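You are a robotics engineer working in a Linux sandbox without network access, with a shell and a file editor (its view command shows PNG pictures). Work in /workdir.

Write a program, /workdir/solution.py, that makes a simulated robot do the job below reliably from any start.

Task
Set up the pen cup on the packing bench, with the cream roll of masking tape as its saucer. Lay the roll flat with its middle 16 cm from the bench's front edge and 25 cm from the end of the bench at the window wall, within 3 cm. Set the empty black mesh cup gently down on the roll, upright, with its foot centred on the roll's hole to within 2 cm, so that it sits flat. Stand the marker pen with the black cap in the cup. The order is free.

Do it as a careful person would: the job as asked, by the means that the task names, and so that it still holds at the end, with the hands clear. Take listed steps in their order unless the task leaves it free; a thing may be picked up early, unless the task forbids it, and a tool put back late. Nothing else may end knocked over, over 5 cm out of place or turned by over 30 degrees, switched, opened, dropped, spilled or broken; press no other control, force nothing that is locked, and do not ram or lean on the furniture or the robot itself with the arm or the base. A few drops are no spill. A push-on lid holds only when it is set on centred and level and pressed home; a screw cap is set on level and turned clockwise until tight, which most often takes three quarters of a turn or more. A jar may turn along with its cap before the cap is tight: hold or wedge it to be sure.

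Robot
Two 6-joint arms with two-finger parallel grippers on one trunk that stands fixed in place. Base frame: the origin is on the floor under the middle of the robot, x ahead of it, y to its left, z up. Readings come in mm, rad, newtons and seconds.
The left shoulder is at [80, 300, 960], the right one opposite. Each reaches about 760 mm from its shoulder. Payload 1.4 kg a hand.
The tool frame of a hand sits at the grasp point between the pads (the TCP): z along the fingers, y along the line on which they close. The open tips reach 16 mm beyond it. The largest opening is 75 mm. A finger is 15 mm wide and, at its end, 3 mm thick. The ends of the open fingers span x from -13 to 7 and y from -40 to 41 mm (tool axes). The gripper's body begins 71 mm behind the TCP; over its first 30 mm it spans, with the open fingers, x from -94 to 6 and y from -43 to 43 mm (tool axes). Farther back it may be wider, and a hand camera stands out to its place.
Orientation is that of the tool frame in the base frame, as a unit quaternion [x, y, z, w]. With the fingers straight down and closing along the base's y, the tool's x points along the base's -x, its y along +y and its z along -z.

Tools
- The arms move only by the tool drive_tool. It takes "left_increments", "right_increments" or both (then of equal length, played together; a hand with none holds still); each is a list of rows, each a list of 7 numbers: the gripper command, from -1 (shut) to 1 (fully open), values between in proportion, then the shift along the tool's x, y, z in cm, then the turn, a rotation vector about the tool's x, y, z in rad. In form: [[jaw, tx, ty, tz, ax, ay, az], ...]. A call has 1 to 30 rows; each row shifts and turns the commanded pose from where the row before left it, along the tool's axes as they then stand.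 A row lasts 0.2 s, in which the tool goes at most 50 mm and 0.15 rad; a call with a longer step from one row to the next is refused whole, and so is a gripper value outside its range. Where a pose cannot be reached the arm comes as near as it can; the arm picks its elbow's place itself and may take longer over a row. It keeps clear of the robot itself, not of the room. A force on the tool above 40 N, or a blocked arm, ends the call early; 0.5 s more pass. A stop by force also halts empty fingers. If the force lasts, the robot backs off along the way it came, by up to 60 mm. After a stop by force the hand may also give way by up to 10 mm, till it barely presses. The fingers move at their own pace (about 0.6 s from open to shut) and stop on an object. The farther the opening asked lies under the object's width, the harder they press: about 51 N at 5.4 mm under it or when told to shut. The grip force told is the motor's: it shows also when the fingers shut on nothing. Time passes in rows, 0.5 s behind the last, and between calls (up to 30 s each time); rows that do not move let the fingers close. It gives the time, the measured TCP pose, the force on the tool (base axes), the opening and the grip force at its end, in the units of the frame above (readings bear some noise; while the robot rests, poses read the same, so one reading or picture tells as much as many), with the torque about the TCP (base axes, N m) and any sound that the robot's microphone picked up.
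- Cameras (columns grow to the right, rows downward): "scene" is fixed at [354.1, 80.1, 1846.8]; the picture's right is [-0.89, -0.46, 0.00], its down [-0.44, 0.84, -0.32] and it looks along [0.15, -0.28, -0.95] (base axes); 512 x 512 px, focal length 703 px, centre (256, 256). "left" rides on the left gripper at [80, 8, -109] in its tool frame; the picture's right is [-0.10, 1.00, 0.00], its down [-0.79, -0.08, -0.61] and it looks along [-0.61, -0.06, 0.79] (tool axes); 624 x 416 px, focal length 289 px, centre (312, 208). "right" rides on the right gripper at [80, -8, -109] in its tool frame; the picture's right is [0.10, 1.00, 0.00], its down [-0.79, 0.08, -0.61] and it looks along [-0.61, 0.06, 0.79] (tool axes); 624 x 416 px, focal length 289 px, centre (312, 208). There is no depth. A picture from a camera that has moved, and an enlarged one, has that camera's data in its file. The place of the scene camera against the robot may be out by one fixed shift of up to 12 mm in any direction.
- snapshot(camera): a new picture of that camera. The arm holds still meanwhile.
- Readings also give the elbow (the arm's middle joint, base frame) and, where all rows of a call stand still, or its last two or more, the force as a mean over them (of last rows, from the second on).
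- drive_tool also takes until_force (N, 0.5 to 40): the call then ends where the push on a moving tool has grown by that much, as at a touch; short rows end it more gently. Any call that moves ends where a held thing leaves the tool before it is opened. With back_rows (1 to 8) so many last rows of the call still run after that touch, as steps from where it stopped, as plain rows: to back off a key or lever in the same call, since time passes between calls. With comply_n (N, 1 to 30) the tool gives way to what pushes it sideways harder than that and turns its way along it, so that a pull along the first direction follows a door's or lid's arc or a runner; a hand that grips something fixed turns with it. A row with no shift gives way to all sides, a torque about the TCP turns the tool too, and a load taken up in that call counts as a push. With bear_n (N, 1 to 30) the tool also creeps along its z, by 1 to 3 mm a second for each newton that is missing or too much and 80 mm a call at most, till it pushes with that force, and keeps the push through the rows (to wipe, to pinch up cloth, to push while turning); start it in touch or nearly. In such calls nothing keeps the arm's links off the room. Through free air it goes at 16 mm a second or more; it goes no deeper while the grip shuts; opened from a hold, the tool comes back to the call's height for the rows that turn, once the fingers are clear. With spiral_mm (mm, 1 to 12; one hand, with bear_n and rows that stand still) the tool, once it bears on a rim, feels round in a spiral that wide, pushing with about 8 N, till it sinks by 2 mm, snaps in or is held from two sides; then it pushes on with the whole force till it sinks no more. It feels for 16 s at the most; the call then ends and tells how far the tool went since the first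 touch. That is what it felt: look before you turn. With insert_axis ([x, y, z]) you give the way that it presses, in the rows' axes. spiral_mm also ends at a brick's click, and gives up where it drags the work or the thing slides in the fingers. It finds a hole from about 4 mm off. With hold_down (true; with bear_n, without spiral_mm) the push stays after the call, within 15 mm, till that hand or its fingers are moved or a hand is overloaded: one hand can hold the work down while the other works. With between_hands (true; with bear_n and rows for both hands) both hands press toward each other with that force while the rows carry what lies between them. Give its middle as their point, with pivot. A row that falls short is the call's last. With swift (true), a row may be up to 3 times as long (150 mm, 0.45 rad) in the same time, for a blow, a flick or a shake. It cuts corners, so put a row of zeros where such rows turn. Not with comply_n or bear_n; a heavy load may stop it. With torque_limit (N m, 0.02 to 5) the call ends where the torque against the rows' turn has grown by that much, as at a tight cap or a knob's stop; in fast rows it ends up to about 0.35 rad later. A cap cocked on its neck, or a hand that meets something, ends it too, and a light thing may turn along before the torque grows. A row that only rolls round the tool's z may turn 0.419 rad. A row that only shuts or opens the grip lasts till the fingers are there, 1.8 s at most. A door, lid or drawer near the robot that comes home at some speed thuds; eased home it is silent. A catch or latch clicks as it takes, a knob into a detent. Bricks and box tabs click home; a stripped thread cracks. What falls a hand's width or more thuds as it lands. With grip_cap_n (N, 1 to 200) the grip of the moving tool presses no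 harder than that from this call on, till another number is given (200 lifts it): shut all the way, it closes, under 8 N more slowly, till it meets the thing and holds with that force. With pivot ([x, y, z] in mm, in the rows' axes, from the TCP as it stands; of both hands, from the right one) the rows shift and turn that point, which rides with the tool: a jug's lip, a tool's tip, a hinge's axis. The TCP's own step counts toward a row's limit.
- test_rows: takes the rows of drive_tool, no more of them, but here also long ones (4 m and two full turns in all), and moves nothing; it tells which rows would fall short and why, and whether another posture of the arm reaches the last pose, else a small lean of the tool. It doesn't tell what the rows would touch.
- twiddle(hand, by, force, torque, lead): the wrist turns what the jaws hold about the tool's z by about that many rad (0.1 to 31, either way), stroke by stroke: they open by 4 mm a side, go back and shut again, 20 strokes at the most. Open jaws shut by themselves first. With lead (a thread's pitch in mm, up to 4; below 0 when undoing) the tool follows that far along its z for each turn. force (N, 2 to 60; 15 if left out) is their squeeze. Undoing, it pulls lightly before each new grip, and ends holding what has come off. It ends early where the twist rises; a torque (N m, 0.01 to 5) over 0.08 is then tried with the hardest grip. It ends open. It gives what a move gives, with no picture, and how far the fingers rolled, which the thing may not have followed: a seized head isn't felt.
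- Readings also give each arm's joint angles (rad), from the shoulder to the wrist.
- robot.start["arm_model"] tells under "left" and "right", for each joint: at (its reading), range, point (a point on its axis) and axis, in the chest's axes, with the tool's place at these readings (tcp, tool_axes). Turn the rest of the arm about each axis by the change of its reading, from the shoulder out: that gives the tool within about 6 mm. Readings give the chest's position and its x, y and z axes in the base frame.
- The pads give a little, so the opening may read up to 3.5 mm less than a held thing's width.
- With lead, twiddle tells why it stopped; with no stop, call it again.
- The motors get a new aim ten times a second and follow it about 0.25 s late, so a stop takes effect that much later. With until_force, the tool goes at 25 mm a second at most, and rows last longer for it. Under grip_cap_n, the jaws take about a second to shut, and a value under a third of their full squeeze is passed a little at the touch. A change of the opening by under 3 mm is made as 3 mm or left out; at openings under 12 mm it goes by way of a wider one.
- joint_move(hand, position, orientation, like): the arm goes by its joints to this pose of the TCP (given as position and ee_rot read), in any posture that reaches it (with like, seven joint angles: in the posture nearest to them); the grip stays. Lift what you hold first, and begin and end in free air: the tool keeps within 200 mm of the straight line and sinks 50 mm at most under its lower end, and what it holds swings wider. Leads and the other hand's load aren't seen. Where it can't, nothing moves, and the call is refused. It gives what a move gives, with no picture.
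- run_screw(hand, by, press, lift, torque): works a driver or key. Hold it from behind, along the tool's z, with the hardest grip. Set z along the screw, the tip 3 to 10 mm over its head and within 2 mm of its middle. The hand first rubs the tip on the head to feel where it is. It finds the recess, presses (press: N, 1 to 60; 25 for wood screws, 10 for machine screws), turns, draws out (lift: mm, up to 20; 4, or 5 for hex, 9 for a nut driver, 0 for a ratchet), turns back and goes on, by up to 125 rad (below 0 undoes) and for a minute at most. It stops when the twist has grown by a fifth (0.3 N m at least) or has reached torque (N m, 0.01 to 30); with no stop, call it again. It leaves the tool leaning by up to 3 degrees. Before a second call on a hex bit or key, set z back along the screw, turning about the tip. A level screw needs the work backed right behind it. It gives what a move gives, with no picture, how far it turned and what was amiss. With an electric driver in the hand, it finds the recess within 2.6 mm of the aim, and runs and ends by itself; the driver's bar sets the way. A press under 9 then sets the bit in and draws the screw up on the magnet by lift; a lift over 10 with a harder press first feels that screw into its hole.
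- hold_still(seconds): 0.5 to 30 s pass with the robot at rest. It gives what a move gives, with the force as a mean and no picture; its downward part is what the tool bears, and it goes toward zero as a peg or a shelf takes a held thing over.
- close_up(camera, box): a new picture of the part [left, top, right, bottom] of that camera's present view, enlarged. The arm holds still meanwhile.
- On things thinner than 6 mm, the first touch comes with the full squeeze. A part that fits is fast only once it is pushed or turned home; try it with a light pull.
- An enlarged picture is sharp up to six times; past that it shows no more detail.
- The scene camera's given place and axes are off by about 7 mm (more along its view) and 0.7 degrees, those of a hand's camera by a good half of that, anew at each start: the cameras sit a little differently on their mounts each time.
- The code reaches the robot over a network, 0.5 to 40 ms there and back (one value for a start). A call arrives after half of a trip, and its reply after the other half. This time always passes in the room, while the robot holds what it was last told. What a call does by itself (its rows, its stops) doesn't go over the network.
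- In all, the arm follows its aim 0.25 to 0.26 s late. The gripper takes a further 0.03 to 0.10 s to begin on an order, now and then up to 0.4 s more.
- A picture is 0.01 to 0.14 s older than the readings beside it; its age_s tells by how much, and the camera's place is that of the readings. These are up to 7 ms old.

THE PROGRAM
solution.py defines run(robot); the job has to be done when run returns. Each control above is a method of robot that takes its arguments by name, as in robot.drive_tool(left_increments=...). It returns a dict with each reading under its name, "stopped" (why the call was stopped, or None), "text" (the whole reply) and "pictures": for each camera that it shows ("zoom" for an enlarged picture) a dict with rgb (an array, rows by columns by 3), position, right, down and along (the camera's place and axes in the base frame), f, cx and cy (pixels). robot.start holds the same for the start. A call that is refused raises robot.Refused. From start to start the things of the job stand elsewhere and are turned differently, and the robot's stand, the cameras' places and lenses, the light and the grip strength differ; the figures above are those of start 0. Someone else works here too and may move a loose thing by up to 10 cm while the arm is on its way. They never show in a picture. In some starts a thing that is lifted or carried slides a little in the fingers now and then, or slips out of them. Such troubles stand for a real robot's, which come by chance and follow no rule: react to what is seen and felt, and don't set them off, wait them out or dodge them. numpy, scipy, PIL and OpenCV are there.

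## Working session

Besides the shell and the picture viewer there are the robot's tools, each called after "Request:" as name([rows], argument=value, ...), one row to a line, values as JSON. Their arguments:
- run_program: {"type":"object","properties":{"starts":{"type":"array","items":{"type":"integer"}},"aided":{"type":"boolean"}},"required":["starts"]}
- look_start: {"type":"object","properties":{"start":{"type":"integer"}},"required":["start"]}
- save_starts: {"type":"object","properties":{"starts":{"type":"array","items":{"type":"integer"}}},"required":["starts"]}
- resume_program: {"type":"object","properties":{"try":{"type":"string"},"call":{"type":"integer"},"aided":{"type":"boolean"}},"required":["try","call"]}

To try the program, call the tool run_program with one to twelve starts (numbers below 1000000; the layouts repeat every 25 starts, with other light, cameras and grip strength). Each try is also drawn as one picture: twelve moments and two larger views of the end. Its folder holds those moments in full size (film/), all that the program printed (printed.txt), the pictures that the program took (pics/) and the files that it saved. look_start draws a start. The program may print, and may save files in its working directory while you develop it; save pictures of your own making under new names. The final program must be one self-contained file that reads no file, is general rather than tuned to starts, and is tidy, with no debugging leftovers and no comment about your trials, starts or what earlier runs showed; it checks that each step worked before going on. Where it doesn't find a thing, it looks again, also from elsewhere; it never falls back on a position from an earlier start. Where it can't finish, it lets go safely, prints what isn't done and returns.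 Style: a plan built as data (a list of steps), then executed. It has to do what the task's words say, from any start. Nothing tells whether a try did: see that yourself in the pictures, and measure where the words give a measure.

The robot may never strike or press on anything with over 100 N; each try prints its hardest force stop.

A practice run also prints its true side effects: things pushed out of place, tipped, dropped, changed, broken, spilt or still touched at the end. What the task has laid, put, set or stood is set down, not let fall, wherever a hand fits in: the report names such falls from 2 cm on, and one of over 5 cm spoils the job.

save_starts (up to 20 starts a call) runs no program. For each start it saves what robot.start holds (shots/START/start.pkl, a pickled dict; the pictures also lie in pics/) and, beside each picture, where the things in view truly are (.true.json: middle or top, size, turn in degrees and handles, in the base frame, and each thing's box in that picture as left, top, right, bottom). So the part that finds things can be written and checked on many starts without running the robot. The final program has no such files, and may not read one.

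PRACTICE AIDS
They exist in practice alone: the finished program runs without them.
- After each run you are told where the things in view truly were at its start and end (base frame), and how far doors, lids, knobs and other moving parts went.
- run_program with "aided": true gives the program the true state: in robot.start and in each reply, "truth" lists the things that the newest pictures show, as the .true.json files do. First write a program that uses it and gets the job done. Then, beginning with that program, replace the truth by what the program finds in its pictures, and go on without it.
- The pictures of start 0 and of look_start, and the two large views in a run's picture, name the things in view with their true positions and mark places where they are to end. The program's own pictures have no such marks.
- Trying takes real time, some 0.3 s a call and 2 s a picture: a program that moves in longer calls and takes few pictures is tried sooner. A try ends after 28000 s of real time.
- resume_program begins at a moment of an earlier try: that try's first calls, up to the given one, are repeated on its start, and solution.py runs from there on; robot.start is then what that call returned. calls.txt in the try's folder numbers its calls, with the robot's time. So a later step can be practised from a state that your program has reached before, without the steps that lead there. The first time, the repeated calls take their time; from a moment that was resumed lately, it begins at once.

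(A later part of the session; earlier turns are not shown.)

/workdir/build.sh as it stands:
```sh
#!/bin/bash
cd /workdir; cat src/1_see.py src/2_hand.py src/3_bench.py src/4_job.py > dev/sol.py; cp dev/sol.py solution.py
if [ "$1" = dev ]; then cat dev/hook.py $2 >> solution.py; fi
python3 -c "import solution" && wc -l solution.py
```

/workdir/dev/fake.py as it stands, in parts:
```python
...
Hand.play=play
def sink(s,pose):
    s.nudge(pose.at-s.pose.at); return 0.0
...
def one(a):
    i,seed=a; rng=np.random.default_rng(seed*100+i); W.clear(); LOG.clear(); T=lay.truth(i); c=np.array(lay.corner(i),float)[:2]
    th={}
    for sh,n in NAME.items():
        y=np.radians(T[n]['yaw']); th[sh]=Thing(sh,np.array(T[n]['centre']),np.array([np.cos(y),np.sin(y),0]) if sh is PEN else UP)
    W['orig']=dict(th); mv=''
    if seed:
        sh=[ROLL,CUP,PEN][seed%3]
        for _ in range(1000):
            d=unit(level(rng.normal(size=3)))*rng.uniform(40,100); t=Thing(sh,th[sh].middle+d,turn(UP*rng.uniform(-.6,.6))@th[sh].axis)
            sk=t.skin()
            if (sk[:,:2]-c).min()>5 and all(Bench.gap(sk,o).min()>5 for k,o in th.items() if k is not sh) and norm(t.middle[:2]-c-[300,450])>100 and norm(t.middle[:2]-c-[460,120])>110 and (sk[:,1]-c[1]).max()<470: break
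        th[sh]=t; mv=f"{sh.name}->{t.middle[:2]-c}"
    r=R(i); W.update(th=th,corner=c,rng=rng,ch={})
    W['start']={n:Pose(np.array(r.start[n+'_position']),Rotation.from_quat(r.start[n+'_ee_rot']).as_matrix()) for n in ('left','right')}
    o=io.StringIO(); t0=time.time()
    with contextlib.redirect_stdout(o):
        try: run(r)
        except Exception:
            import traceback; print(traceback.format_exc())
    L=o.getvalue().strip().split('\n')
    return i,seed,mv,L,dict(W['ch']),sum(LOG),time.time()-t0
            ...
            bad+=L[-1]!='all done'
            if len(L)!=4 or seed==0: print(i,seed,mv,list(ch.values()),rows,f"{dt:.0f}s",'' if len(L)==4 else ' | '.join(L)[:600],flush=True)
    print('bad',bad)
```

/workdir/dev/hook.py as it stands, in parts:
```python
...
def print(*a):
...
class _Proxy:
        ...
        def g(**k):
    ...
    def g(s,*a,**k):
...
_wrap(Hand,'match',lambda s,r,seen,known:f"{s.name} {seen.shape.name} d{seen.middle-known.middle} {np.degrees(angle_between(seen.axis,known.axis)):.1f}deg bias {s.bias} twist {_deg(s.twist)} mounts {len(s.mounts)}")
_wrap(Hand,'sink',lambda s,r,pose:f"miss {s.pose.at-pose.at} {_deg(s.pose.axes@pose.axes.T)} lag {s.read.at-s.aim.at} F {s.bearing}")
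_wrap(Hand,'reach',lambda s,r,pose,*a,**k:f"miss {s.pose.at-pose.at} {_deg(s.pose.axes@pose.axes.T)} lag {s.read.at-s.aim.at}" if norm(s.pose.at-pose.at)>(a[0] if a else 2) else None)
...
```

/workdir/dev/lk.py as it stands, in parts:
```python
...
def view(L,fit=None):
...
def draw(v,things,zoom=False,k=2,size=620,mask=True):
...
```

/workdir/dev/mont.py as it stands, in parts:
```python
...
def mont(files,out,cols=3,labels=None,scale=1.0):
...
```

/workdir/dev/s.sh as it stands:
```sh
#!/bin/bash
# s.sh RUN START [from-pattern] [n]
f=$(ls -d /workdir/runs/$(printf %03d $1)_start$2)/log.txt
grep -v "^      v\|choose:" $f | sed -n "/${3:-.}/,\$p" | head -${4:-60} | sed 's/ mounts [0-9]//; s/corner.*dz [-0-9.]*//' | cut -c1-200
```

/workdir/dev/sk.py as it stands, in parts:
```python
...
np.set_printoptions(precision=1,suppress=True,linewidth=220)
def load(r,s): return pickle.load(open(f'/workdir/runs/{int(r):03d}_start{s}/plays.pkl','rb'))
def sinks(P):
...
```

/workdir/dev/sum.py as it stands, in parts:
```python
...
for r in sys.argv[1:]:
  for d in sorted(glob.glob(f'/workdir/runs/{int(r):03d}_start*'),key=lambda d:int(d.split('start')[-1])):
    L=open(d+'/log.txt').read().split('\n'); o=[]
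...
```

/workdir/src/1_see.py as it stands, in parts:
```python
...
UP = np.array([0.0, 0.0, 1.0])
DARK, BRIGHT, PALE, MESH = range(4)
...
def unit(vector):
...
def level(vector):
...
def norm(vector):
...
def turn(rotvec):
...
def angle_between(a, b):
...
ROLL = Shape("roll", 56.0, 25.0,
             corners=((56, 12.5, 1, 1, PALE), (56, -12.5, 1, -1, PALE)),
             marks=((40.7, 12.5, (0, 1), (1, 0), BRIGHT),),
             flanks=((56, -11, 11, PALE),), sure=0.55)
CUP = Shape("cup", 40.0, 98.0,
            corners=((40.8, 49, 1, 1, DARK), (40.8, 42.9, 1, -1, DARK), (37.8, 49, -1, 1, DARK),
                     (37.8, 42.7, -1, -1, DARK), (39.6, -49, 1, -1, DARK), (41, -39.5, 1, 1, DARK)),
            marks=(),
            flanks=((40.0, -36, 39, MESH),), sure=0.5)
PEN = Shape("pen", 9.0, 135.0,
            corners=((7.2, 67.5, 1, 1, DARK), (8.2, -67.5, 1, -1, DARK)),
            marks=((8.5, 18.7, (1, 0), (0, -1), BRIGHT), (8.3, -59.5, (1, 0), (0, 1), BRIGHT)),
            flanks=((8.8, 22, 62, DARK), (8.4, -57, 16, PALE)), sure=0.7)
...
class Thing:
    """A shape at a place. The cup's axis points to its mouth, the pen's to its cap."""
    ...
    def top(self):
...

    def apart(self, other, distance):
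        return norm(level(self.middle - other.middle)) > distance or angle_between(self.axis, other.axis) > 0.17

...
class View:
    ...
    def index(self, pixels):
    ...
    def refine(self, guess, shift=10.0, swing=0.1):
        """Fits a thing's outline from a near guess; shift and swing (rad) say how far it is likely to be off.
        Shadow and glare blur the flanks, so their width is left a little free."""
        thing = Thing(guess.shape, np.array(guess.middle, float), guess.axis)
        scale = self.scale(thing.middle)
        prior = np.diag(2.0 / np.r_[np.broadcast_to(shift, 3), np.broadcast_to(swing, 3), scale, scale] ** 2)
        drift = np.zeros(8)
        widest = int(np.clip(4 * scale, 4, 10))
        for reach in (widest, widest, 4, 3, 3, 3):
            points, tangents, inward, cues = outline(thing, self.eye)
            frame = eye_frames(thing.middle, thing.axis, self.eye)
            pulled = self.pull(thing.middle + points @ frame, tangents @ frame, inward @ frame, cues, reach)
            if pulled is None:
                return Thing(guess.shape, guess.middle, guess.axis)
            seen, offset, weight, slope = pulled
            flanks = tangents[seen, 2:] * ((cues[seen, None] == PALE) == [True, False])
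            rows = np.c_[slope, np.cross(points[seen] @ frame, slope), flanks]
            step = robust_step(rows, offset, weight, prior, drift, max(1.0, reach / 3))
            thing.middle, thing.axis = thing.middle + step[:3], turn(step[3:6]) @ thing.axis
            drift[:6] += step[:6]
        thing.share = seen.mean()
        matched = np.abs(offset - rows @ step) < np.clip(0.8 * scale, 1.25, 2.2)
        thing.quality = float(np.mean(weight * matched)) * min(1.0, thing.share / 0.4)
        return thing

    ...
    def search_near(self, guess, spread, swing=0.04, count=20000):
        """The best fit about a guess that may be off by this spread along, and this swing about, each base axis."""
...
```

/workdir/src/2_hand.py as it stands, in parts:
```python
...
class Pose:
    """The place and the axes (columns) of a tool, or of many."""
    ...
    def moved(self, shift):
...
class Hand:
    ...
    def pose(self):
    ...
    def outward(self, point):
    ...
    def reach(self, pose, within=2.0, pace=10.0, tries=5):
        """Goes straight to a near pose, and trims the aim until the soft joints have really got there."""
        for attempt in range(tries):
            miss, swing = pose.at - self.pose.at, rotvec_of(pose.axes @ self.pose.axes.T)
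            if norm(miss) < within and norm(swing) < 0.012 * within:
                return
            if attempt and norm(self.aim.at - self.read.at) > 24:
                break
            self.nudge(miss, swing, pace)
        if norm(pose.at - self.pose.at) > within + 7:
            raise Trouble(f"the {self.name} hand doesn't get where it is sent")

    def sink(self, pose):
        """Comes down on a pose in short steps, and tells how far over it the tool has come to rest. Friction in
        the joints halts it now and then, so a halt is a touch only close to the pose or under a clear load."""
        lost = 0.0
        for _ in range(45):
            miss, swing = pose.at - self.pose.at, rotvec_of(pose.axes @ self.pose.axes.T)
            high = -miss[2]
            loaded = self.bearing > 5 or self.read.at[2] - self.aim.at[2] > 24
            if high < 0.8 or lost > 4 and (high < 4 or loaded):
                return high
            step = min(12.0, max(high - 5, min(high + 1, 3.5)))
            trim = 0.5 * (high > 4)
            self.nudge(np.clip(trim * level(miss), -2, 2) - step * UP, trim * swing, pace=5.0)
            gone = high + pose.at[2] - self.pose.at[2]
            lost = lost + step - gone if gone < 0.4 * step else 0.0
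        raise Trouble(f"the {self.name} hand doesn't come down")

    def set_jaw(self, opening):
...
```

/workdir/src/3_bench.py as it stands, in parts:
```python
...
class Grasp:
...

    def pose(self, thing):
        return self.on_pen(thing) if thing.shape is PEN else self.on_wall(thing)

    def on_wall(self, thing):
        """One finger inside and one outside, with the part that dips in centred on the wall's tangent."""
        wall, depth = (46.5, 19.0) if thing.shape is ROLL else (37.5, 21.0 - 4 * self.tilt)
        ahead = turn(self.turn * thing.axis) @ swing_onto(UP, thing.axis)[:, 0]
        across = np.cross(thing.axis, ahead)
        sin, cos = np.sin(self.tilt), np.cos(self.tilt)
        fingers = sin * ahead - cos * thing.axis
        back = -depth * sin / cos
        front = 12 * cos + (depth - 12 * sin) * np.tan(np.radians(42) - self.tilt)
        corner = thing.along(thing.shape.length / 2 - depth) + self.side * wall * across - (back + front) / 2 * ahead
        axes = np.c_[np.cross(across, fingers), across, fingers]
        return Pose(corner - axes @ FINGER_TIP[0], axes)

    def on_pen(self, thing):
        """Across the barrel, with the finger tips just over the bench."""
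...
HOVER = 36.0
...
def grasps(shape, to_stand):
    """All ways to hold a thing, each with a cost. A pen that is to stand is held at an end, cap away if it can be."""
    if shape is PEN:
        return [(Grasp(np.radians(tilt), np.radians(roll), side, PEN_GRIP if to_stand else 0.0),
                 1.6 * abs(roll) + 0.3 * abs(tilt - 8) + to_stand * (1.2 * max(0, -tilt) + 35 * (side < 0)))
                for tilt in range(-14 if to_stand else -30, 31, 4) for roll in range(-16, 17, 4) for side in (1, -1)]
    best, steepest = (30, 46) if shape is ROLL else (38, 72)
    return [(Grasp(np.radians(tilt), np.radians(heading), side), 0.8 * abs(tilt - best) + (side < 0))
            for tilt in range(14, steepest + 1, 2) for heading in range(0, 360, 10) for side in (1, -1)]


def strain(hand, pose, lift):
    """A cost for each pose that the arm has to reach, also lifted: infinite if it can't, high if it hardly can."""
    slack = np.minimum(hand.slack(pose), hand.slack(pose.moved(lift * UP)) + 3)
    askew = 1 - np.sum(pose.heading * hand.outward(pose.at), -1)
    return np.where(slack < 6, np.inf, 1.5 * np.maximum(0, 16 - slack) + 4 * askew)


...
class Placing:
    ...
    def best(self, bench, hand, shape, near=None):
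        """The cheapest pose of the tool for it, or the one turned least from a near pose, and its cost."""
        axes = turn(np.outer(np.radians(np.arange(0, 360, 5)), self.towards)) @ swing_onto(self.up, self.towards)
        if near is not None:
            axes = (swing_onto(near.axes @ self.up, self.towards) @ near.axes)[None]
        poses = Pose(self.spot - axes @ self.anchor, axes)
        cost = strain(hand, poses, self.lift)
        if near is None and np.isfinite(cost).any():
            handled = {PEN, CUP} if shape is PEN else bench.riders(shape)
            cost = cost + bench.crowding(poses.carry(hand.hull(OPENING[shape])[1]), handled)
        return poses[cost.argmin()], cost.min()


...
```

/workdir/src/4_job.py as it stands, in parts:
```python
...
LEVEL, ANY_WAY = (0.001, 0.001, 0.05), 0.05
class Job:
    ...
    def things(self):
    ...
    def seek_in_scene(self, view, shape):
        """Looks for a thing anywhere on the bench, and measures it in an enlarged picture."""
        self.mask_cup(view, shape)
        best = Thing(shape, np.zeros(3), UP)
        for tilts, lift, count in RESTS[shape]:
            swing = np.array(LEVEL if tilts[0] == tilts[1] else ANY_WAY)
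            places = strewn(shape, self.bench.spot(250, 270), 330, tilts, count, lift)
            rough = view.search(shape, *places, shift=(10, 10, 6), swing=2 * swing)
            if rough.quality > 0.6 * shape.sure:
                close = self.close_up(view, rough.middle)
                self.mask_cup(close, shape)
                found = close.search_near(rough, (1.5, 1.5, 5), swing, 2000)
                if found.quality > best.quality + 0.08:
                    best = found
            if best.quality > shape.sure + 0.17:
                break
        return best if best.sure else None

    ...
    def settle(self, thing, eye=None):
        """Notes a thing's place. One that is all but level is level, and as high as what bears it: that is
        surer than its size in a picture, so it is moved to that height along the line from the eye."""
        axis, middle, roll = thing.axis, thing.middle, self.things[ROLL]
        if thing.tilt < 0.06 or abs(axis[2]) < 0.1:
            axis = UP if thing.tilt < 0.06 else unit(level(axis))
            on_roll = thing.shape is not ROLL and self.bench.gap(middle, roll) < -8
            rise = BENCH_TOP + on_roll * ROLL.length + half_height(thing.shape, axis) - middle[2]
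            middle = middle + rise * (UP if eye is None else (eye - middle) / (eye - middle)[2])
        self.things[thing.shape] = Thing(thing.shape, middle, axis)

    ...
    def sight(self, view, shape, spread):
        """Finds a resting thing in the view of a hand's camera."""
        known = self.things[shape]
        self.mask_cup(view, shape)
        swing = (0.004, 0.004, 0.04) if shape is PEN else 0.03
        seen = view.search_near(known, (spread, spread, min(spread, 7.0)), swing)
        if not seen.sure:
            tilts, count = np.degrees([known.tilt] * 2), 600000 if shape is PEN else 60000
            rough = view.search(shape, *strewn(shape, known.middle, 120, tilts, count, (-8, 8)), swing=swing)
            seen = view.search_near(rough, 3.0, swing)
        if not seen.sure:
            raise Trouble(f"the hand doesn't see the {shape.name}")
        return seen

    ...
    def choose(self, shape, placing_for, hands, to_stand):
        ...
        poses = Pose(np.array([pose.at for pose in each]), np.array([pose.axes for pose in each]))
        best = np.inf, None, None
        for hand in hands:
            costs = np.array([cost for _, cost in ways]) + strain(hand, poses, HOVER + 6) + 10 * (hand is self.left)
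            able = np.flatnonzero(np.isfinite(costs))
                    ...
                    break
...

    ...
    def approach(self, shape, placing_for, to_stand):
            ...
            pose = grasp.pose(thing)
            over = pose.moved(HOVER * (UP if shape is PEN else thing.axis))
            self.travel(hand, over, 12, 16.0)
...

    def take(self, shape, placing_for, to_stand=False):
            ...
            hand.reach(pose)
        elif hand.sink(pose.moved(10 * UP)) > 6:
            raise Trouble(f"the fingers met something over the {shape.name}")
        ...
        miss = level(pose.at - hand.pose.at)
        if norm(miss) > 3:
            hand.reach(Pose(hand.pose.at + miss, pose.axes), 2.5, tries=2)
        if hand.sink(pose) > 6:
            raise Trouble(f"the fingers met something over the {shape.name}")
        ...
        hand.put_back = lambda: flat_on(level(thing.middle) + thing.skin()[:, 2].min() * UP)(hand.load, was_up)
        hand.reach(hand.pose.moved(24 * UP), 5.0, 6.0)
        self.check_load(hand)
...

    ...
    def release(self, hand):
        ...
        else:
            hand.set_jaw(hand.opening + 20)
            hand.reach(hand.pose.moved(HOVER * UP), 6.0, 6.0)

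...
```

```bash
cd /workdir && python3 - <<'E'
p='src/1_see.py'; s=open(p).read()
s=s.replace("flanks=((40.0, -36, 39, MESH),), sure=0.5)","flanks=((39.4, -36, 39, MESH), (40.8, 44.5, 47.5, MESH)), sure=0.55)")
s=s.replace("flanks = tangents[seen, 2:] * ((cues[seen, None] == PALE) == [True, False])","flanks = tangents[seen, 2:] * (cues[seen, None] == [DARK, PALE])")
s=s.replace("Shadow and glare blur the flanks, so their width is left a little free.","Shadow and glare blur smooth flanks, so their width is left a little free.")
open(p,'w').write(s)
E
./build.sh dev; python3 dev/ev.py cup 8 9 10 | tail -8
cat > dev/ev2.py <<'E'
"""re-fit recorded scene close-ups of the cup; cup-roll offset vs truth"""
import sys,glob,pickle,numpy as np
sys.path.insert(0,'/workdir/dev')
import sol,lk
from multiprocessing import Pool
np.set_printoptions(precision=1,suppress=True,linewidth=200)
def job(d):
    Ls=pickle.load(open(d+'/looks.pkl','rb')); out=[]; seen=set()
    for i,L in enumerate(Ls):
        if L['tag']=='survey' and L['pic']['f']>1000 and L['fits'] and L['fits'][0]['shape']=='cup' and L['truth']:
            T=L['truth']['cup']; key=(tuple(T['centre']),L['truth']['pen']['centre'][2]>900)
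            if key in seen or T['tilt']>10: continue
            seen.add(key)
            R=next((M for M in Ls[i:i+6] if M['pic']['f']>1000 and M['fits'] and M['fits'][0]['shape']=='roll'),None)
            if R is None: continue
            f=L['fits'][0]; v=lk.view(L,f); g=sol.Thing(sol.CUP,f['guess'][0],sol.UP)
            a=v.search_near(g,(1.5,1.5,5),np.array(sol.LEVEL),2000); b=v.search_near(g,(1.5,1.5,5),0.05,2000)
            def fix(m,z,eye): return m+(z-m[2])*(eye-m)/(eye-m)[2]
            off=fix(R['fits'][0]['middle'],862.5,v.eye)-R['truth']['roll']['centre']
            out.append((d.split('/')[-1],i,T['tilt'],key[1],(fix(a.middle,T['centre'][2],v.eye)-off-T['centre'])[:2],a.middle[2]-T['centre'][2],a.quality,np.degrees(b.tilt),b.quality,T['centre'][2]))
    return out
if __name__=='__main__':
    ds=[d for r in sys.argv[1:] for d in sorted(glob.glob(f'/workdir/runs/{int(r):03d}_*'))]
    with Pool(2) as p: R=[x for r in p.map(job,ds) for x in r]
    for r in R:
        if r[2]>1 or r[6]<0.7 or r[7]>2 or (r[9]>910 and np.linalg.norm(r[4])>2): print(*r[:5],f"dz {r[5]:.0f} q{r[6]:.2f} | free tilt {r[7]:.1f} q{r[8]:.2f} z{r[9]}")
    on=[r for r in R if r[9]>910 and r[2]<2]
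    print(len(R),len(on),'mean',np.mean([r[4] for r in on],0),'sd',np.std([r[4] for r in on],0),'dz',np.percentile([r[5] for r in R],[0,10,50,90,100]),'q',100*np.percentile([r[6] for r in R],[0,10,50]),'tilt',np.percentile([r[7] for r in R if r[2]<1],[50,90,100]))
E
python3 dev/ev2.py 8 9 10
```

```text
1495 solution.py
009_start7 v 26 check_load [ -7.9 -16.2  -1.7] 0.0deg q0.40
010_start12 v 24 sight [ 1.2  4.6 -0.7] 0.1deg q0.88
87 pos [ 0.8  1.9  2.9 18.1] ang [0.1 0.3 0.5 1.2] q [40.  72.5 81.7 87.9]
008_start2 7 0 False [-2.4  1.5] dz -0 q0.73 | free tilt 2.1 q0.76 z899.0
008_start3 33 0 False [0.4 0.6] dz -2 q0.60 | free tilt 0.6 q0.69 z924.0
008_start3 47 0 False [-0.5  0.7] dz -1 q0.68 | free tilt 0.5 q0.71 z924.0
008_start3 68 0 True [-0.5  0.7] dz -2 q0.69 | free tilt 0.4 q0.70 z924.0
008_start4 66 0 True [ 0.  -0.1] dz -2 q0.73 | free tilt 2.8 q0.77 z924.0
008_start6 31 3 False [-2.4  0.6] dz 10 q0.72 | free tilt 2.5 q0.85 z924.0
009_start11 77 0 True [0.1 0.5] dz -0 q0.68 | free tilt 0.3 q0.69 z924.0
009_start2 7 0 False [-2.4  1.5] dz 1 q0.73 | free tilt 2.1 q0.75 z899.0
009_start7 31 0 False [0.5 0.5] dz -6 q0.69 | free tilt 0.3 q0.70 z924.0
009_start7 60 0 True [ 0.6 -0.2] dz -2 q0.61 | free tilt 0.7 q0.69 z924.0
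010_start12 46 0 False [ 0.3 -0.6] dz 6 q0.61 | free tilt 4.2 q0.60 z924.0
010_start12 62 0 True [ 0.5 -0.6] dz 7 q0.57 | free tilt 0.4 q0.57 z924.0
010_start14 40 0 False [ 0.8 -0.9] dz -5 q0.68 | free tilt 0.8 q0.76 z924.0
010_start14 56 0 True [-0.2 -0.9] dz -6 q0.60 | free tilt 0.9 q0.67 z924.0
010_start15 36 5 False [-2.4  4.9] dz -11 q0.44 | free tilt 6.4 q0.84 z924.0
010_start15 65 0 True [-1.2  0.8] dz -5 q0.65 | free tilt 1.1 q0.71 z924.0
010_start2 7 0 False [-2.4  1.5] dz -0 q0.72 | free tilt 2.1 q0.76 z899.0
010_start5 48 0 True [-1.   0.8] dz -3 q0.66 | free tilt 0.8 q0.71 z924.0
66 41 mean [-0.1  0.1] sd [0.5 0.6] dz [-10.5  -4.7  -0.9   3.8  10.5] q [43.8 65.6 76.2] tilt [0.5 1.3 4.2]
```

```bash
cd /workdir && python3 - <<'E'
import sys,glob,numpy as np; sys.path.insert(0,'dev')
import sol,lk
from mont import mont
np.set_printoptions(precision=2,suppress=True)
Ls=lk.load('9/7'); ims=[]
for i in (25,26):
    L=Ls[i]; f=L['fits'][0]; v=lk.view(L,f); g=sol.Thing(sol.CUP,*f['guess'])
    a=v.search_near(g,2.5,0.03,6000); b=v.search_near(g,8.,0.15,60000); print(a.middle-g.middle,a.axis,a.quality,b.middle-g.middle,b.axis,b.quality,L['truth']['cup']['centre'],L['truth']['cup']['tilt'])
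    ims.append(lk.draw(v,[(g,(255,255,0)),(b,(0,255,0))],True))
mont(ims,'view/a.png',2,['25','26'])
E
dev/s.sh 9 7 "set the cup" 12 | cut -c1-185| sed 's/TRUE roll.*cup/cup/'
```

```text
[ 1.31 -1.71  0.18] [-0.01 -0.    1.  ] 0.9398936629295349 [ 1.31 -1.71  0.17] [-0.01 -0.    1.  ] 0.9396631121635437 [710.0, -45.0, 899.0] 0
[3.32 9.22 0.27] [-0.06 -0.12  0.99] 0.4231441915035248 [ 7.98 19.45  2.02] [-0.08 -0.16  0.98] 0.9255576133728027 [718.0, -26.0, 922.0] 10
set the cup on the roll
   [52 t52] match: right cup d[ 0.3  4.1 -1.5] 0.5deg bias [ 7.5  8.5 -1.2] twist [-2.3 -0.6  1.4]
   [55 t55] match: right cup d[ 1.3 -0.4  2.4] 0.2deg bias [8.8 8.  1.3] twist [-2.2 -0.4  1.3]
   [60 t61] sink: short None miss [-0.3  0.  -1.1] lag [-0.3 -0.9  6.1]
   [61 t61] match: right cup d[ 1.3 -1.7  0.2] 0.4deg bias [9.8 6.1 1.4] twist [-2.3 -0.1  1.4]
   ** TRUE MOVE pen pot [710.0, -45.0, 899.0] yaw -83.0 -> [713.0, -33.0, 902.0] yaw -73.0 call 61 tag None
   [62 t62] set_jaw: 0 -> 9.9
   [65 t66] check_load: [ 42.9 -32.7  16.4] [-0.884, -0.019, -0.467] tilt 10.7 err [-4.4  0.3 -0.3] open 7.8 cup[718, -26, 922]t10 pen[449, 10, 859]t0
   [70 t71] check_load: [ 34.8 -39.   32.4] [-0.818, 0.019, -0.575] tilt 7.5 err [ 1.3 -0.5  1.4] open 5.4 cup[579, -43, 952]t9 pen[449, 10, 859]t0
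   [82 t81] sink: short -0.1 miss [ 3.9  2.  -0.1] lag [1.  0.8 1.9]
   [92 t89] survey:  cup [178.2 254.5] z924 t0 roll [160.5 249.2] z862 t0 pen [ 56.4 305.9] z859 t90 stands False cup[569, -42, 924]t0 pen[449, 10, 859]t0
set the cup on the roll
```

View /workdir/view/a.png

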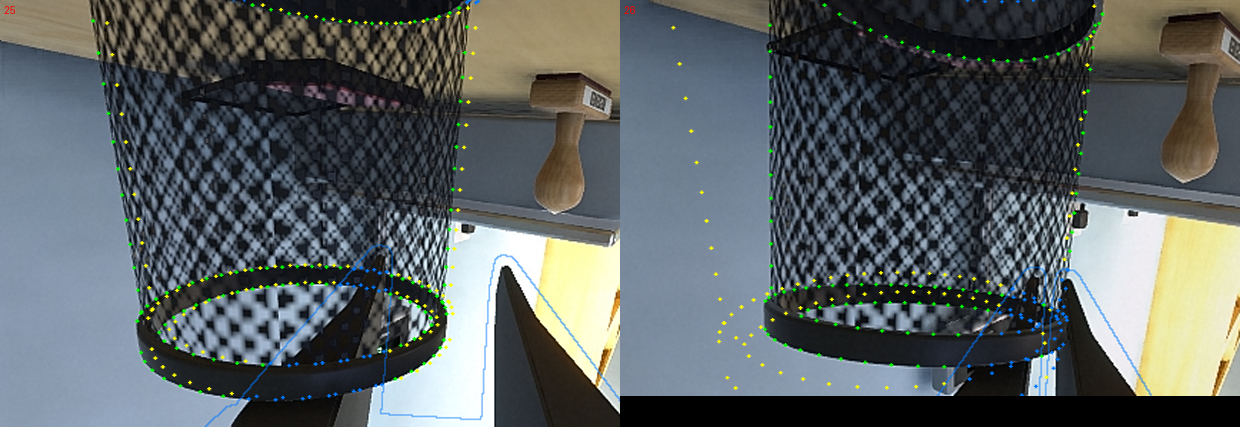

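```bash
cd /workdir && cat > dev/cp.py <<'E'
import sys,glob; sys.path.insert(0,'/workdir/dev')
from sk import *
for r in sys.argv[1:]:
  for d in sorted(glob.glob(f'/workdir/runs/{int(r):03d}_start*'),key=lambda d:int(d.split('start')[-1])):
    P=pickle.load(open(d+'/plays.pkl','rb'))
    for n,ks in sinks(P).items():
        if P[ks[0]]['load']!='cup' or not P[0]['truth']: continue
        f=lambda k:"(%d,%d,%d)t%d"%(*(np.subtract(P[k]['truth']['cup'][0],P[k]['truth']['roll'][0])-[0,0,62]),P[k]['truth']['cup'][1])
        k=ks[-1]
        print(d.split('/')[-1],'tilt %.0f'%np.degrees(np.arccos(-P[k]['readR'][2,2])),'pre',f(ks[0]-1),' '.join(f(j) for j in ks[-3:]),'miss',P[k]['pose']-P[k]['sink'][1],'open',f(k+1),P[k+1]['read']-P[k]['read'],'up',f(k+2))
E
python3 dev/cp.py 10
```

```text
010_start2 tilt 42 pre (14,-8,26)t0 (12,-7,0)t0 (13,-7,0)t0 (14,-6,0)t1 miss [1.2 1.  1.4] open (14,-6,0)t0 [0.8 0.9 0.1] up (14,-6,0)t0
010_start5 tilt 67 pre (9,4,25)t0 (10,4,9)t1 (10,4,5)t1 (9,4,0)t0 miss [-0.8 -0.6 -1.4] open (8,10,0)t0 [0.  0.1 0.4] up (8,10,0)t0
010_start8 tilt 58 pre (13,-7,30)t2 (14,-6,10)t2 (14,-6,7)t2 (13,-6,4)t2 miss [-0.4  0.3  0.5] open (13,-9,0)t0 [2.7 1.5 2.7] up (13,-9,0)t0
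010_start12 tilt 54 pre (13,-7,28)t1 (15,-5,0)t1 (16,-5,0)t1 (17,-4,1)t1 miss [0.9 1.6 0.7] open (17,-4,0)t0 [0.3 0.  0.4] up (17,-4,0)t0
010_start12 tilt 39 pre (9,2,30)t0 (8,1,7)t1 (9,1,3)t1 (9,1,0)t0 miss [-0.3 -0.4  0.4] open (8,1,0)t0 [1.5 1.4 2.5] up (8,1,0)t0
010_start13 tilt 56 pre (11,-1,29)t1 (9,-1,2)t1 (9,-1,2)t1 (9,-1,0)t1 miss [-0.3 -0.  -0.5] open (11,-1,0)t0 [0.5 0.5 0.8] up (11,-1,0)t0
010_start14 tilt 46 pre (11,1,25)t1 (12,1,0)t1 (14,2,0)t1 (15,3,0)t1 miss [2.7 1.7 0.6] open (16,3,0)t0 [ 0.5 -0.8 -0.1] up (16,3,0)t0
010_start15 tilt 53 pre (1,-3,29)t2 (1,-4,6)t2 (2,-3,5)t2 (1,-3,2)t2 miss [0.6 0.1 0.7] open (-1,0,0)t5 [2.7 1.3 2.2] up (-1,0,0)t5
010_start15 tilt 38 pre (11,-3,28)t0 (11,-3,12)t1 (12,-2,1)t1 miss [ 0.8 -0.2  0.4] open (11,-3,0)t0 [-1.   0.7 -0.9] up (11,-3,0)t0
010_start15 tilt 38 pre (8,0,32)t4 (8,0,15)t4 (7,0,3)t4 miss [ 0.1 -0.6 -0.5] open (-1,1,0)t7 [-0.1 -0.5 -1. ] up (-22,2,-13)t60
```

```bash
cd /workdir
python3 - <<'E'
p='src/2_hand.py'; s=open(p).read()
s=s.replace("def sink(self, pose):","def sink(self, pose, near=4.0):")
s=s.replace("so a halt is a touch only close to the pose or under a clear load.","so a halt is a touch only this near the pose or under a clear load.")
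s=s.replace("(high < 4 or loaded)","(high < near or loaded)")
s=s.replace("step = min(12.0, max(high - 5, min(high + 1, 3.5)))","step = min(12.0, max(0.6 * high, min(high + 0.7, 3.0)))")
s=s.replace("self.read.at[2] - self.aim.at[2] > 24\n","self.read.at[2] - self.aim.at[2] > 26\n")
s=s.replace("norm(self.aim.at - self.read.at) > 24:","norm(self.aim.at - self.read.at) > 30:")
open(p,'w').write(s)

p='src/3_bench.py'; s=open(p).read()
a=s.index("    def pose(self, thing):"); b=s.index("        ahead = turn(self.turn")
s=s[:a]+'''    def pose(self, thing):
        return self.on_pen(thing) if thing.shape is PEN else self.on_wall(thing)

    def depth(self, shape):
        """How far the finger tips dip under the thing's top. A low finger follows a curved wall only a short way."""
        return 19.0 if shape is not CUP else float(np.clip(26 / np.tan(self.tilt), 6.5, 18))

    def hover(self, thing):
        """The way from the grasp to a pose clear over it."""
        return (self.depth(thing.shape) + 17) * (UP if thing.shape is PEN else thing.axis)

    def on_wall(self, thing):
        """One finger inside and one outside, with the part that dips in centred on the wall's tangent."""
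        wall, depth = 46.5 if thing.shape is ROLL else 38.0, self.depth(thing.shape)
'''+s[b:]
s=s.replace('''                for tilt in range(-14 if to_stand else -30, 31, 4) for roll in range(-16, 17, 4) for side in (1, -1)]
    best, steepest = (30, 46) if shape is ROLL else (38, 72)''','''                for tilt in range(-14 if to_stand else -42, 31, 4) for side in (1, -1)
                for roll in (range(-16, 17, 4) if to_stand else range(-24, 25, 4))]
    best, steepest = (30, 50) if shape is ROLL else (38, 80)''')
s=s.replace('''def strain(hand, pose, lift):
    """A cost for each pose that the arm has to reach, also lifted: infinite if it can't, high if it hardly can."""
    slack = np.minimum(hand.slack(pose), hand.slack(pose.moved(lift * UP)) + 3)
    askew = 1 - np.sum(pose.heading * hand.outward(pose.at), -1)
    return np.where(slack < 6, np.inf, 1.5 * np.maximum(0, 16 - slack) + 4 * askew)''','''def strain(hand, pose, lift):
    """A cost for each pose that the arm has to reach, also lifted: infinite if it can't, high if it hardly can."""
    slack = np.minimum(hand.slack(pose), hand.slack(pose.moved(lift)) + 2)
    askew = 1 - np.sum(pose.heading * hand.outward(pose.at), -1)
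    return np.where(slack < 4.5, np.inf, 1.5 * np.maximum(0, 16 - slack) + 6 * np.maximum(0, 8 - slack) + 4 * askew)''')
s=s.replace("cost = strain(hand, poses, self.lift)","cost = strain(hand, poses, self.lift * UP)")
open(p,'w').write(s)

p='src/4_job.py'; s=open(p).read()
s=s.replace("strain(hand, poses, HOVER + 6)","strain(hand, poses, hovers)")
s=s.replace("        best = np.inf, None, None\n","        hovers = np.array([grasp.hover(thing) for grasp, _ in ways])\n        best = np.inf, None, None\n")
s=s.replace("over = pose.moved(HOVER * (UP if shape is PEN else thing.axis))","over = pose.moved(grasp.hover(thing))")
s=s.replace("elif hand.sink(pose.moved(10 * UP)) > 6:","elif hand.sink(pose.moved(10 * UP), 0.0) > 6:")
s=s.replace('''        if norm(miss) > 3:
            hand.reach(Pose(hand.pose.at + miss, pose.axes), 2.5, tries=2)
        if hand.sink(pose) > 6:''','''        if norm(miss) > 4:
            hand.reach(Pose(hand.pose.at + miss, pose.axes), 3.0, tries=2)
        if hand.sink(pose, 4.0 if shape is PEN else 0.0) > 6:''')
s=s.replace("hand.reach(hand.pose.moved(24 * UP), 5.0, 6.0)","hand.reach(hand.pose.moved(24 * UP - 4 * hand.outward(pose.at)), 5.0, 6.0)")
s=s.replace("hand.set_jaw(hand.opening + 20)","hand.set_jaw(hand.opening + 15)")
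s=s.replace('''                found = close.search_near(rough, (1.5, 1.5, 5), swing, 2000)
                if found.quality > best.quality + 0.08:
''','''                found = close.search_near(rough, (1.5, 1.5, 5), ANY_WAY, 2000)
                flat = close.search_near(found.levelled(), (1.5, 1.5, 5), np.array(LEVEL), 2000)
                found = flat if flat.quality > found.quality - 0.1 else found
                if found.quality > best.quality + 0.08:
''')
s=s.replace('''        axis, middle, roll = thing.axis, thing.middle, self.things[ROLL]
        if thing.tilt < 0.06 or abs(axis[2]) < 0.1:
            axis = UP if thing.tilt < 0.06 else unit(level(axis))
''','''        axis, middle, roll = thing.axis, thing.middle, self.things[ROLL]
        if angle_between(axis, thing.levelled().axis) < (0.1 if thing.shape is PEN else 0.035):
            axis = thing.levelled().axis
''')
s=s.replace("swing = (0.004, 0.004, 0.04) if shape is PEN else 0.03","swing = (0.004, 0.004, 0.04) if shape is PEN else min(0.03, spread / 250)")
open(p,'w').write(s)

p='src/1_see.py'; s=open(p).read()
s=s.replace('''    def apart(self''','''    def levelled(self):
        """The thing standing plumb or lying level, whichever is nearer."""
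        stands = self.shape is not PEN and abs(self.axis[2]) > 0.7
        return Thing(self.shape, self.middle, np.sign(self.axis[2]) * UP if stands else unit(level(self.axis)))

    def apart(self''')
open(p,'w').write(s)
p='dev/hook.py'; s=open(p).read()
s=s.replace("lambda s,r,pose:f\"miss","lambda s,r,pose,*a:f\"miss")
open(p,'w').write(s)
p='dev/fake.py'; s=open(p).read()
s=s.replace("def sink(s,pose):","def sink(s,pose,near=0):").replace("rng.uniform(40,100)","rng.uniform(55,100)").replace("rng.uniform(-.6,.6)","rng.uniform(-.3,.3)")
s=s.replace("if len(L)!=4 or seed==0: print(i,seed,mv,list(ch.values()),rows,f\"{dt:.0f}s\",'' if len(L)==4 else ' | '.join(L)[:600],flush=True)","""tr=[l for l in L if not l.startswith(('lay the','set the','stand the','not done','all done'))]
            if tr or L[-1]!='all done' or len(L)>5: print('BAD' if L[-1]!='all done' else 'ok ',i,seed,mv,list(ch.values())[-1],len(L),[(l[:44],tr.count(l)) for l in dict.fromkeys(tr)][:3],flush=True)""")
open(p,'w').write(s)
E
./build.sh dev && time python3 dev/fake.py 0 7 > /tmp/f.txt 2>&1; cut -c1-190 /tmp/f.txt | tail -40
```

```text
1512 solution.py
ok  0 1 cup->[346.9 142.1] ('r', -2, 8, 1) 12 [('there is no clear way for the right hand', 4)]
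ok  8 1 cup->[338.2 112. ] ('r', -10, 4, 1) 8 [('there is no clear way for the right hand', 2)]
ok  10 1 cup->[335.3 132.9] ('r', 2, 16, -1) 6 [('there is no clear way for the right hand', 1)]
ok  22 1 cup->[353.5  79.3] ('r', 10, 0, 1) 12 [('there is no clear way for the right hand', 4)]
ok  2 2 pen->[109.7 337.9] ('r', 42, 350, -1) 6 [('there is no clear way for the right hand', 1)]
BAD 3 2 pen->[124.7 353.9] ('r', 6, -20, 1) 17 [('there is no clear way for the right hand', 7)]
BAD 4 2 pen->[134.1 283.4] ('r', -34, 0, 1) 10 []
ok  6 2 pen->[104.9 287.9] ('r', 52, 20, 1) 6 []
BAD 8 2 pen->[114.9 293. ] ('r', 54, 0, -1) 18 [('no hand can take the pen where it is', 7)]
BAD 9 2 pen->[ 91.7 304.8] ('r', 66, 30, 1) 11 []
BAD 10 2 pen->[140.3 350.8] ('r', 40, 30, 1) 18 [('no hand can take the pen where it is', 7)]
BAD 11 2 pen->[119.3 263. ] ('r', -34, 0, -1) 17 [('there is no clear way for the right hand', 7)]
BAD 14 2 pen->[101.3 297.4] ('r', 46, 10, 1) 18 [('no hand can take the pen where it is', 7)]
BAD 18 2 pen->[140.7 355.5] ('r', 44, 20, 1) 18 [('no hand can take the pen where it is', 7)]
ok  20 2 pen->[ 98.9 361.4] ('r', 38, 10, 1) 6 [('there is no clear way for the right hand', 1)]
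BAD 21 2 pen->[156.3 334.4] ('r', 38, 10, 1) 11 []
ok  24 2 pen->[107.8 309.9] ('r', 58, 30, 1) 7 []
ok  15 3 roll->[239.7 154.6] ('l', 10, 0, 1) 10 [('there is no clear way for the right hand', 3)]
BAD 3 4 cup->[378.4 321.1] None 17 [('no hand can take the cup where it is', 7)]
ok  6 4 cup->[354.7 170.9] ('r', 10, 0, 1) 12 [('there is no clear way for the right hand', 4)]
BAD 7 4 cup->[396.3 242.8] None 17 [('no hand can take the cup where it is', 7)]
ok  13 4 cup->[339.9 153.3] ('r', -2, 0, 1) 8 [('there is no clear way for the right hand', 2)]
BAD 21 4 cup->[354.9 152.7] ('r', 38, 30, 1) 17 [('there is no clear way for the right hand', 7)]
ok  22 4 cup->[347.4 101.7] ('r', 10, 0, 1) 10 [('there is no clear way for the right hand', 3)]
BAD 5 5 pen->[101.2 276.9] ('r', 66, 20, -1) 11 []
ok  7 5 pen->[144.8 276.2] ('r', 64, 30, 1) 6 []
BAD 10 5 pen->[ 90.8 269. ] ('r', -42, 24, -1) 17 [('there is no clear way for the right hand', 7)]
BAD 14 5 pen->[118.  292.3] ('r', 44, 10, 1) 11 []
ok  15 5 pen->[ 87.8 258.9] ('r', 48, 10, 1) 6 []
BAD 16 5 pen->[110.4 281.4] ('r', 52, 30, 1) 11 []
BAD 20 5 pen->[ 75.9 297.7] ('r', -42, -16, -1) 10 []
BAD 21 5 pen->[132.1 349.5] ('r', 38, 10, 1) 11 []
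bad 18
real	3m36.630s
user	7m7.431s
sys	0m1.886s
```

```bash
cd /workdir && ls && wc -l src/*.py solution.py
```

```text
build.sh
dev
pics
runs
shots
solution.py
src
start0
view
   362 src/1_see.py
   266 src/2_hand.py
   252 src/3_bench.py
   525 src/4_job.py
  1512 solution.py
  2917 total
```

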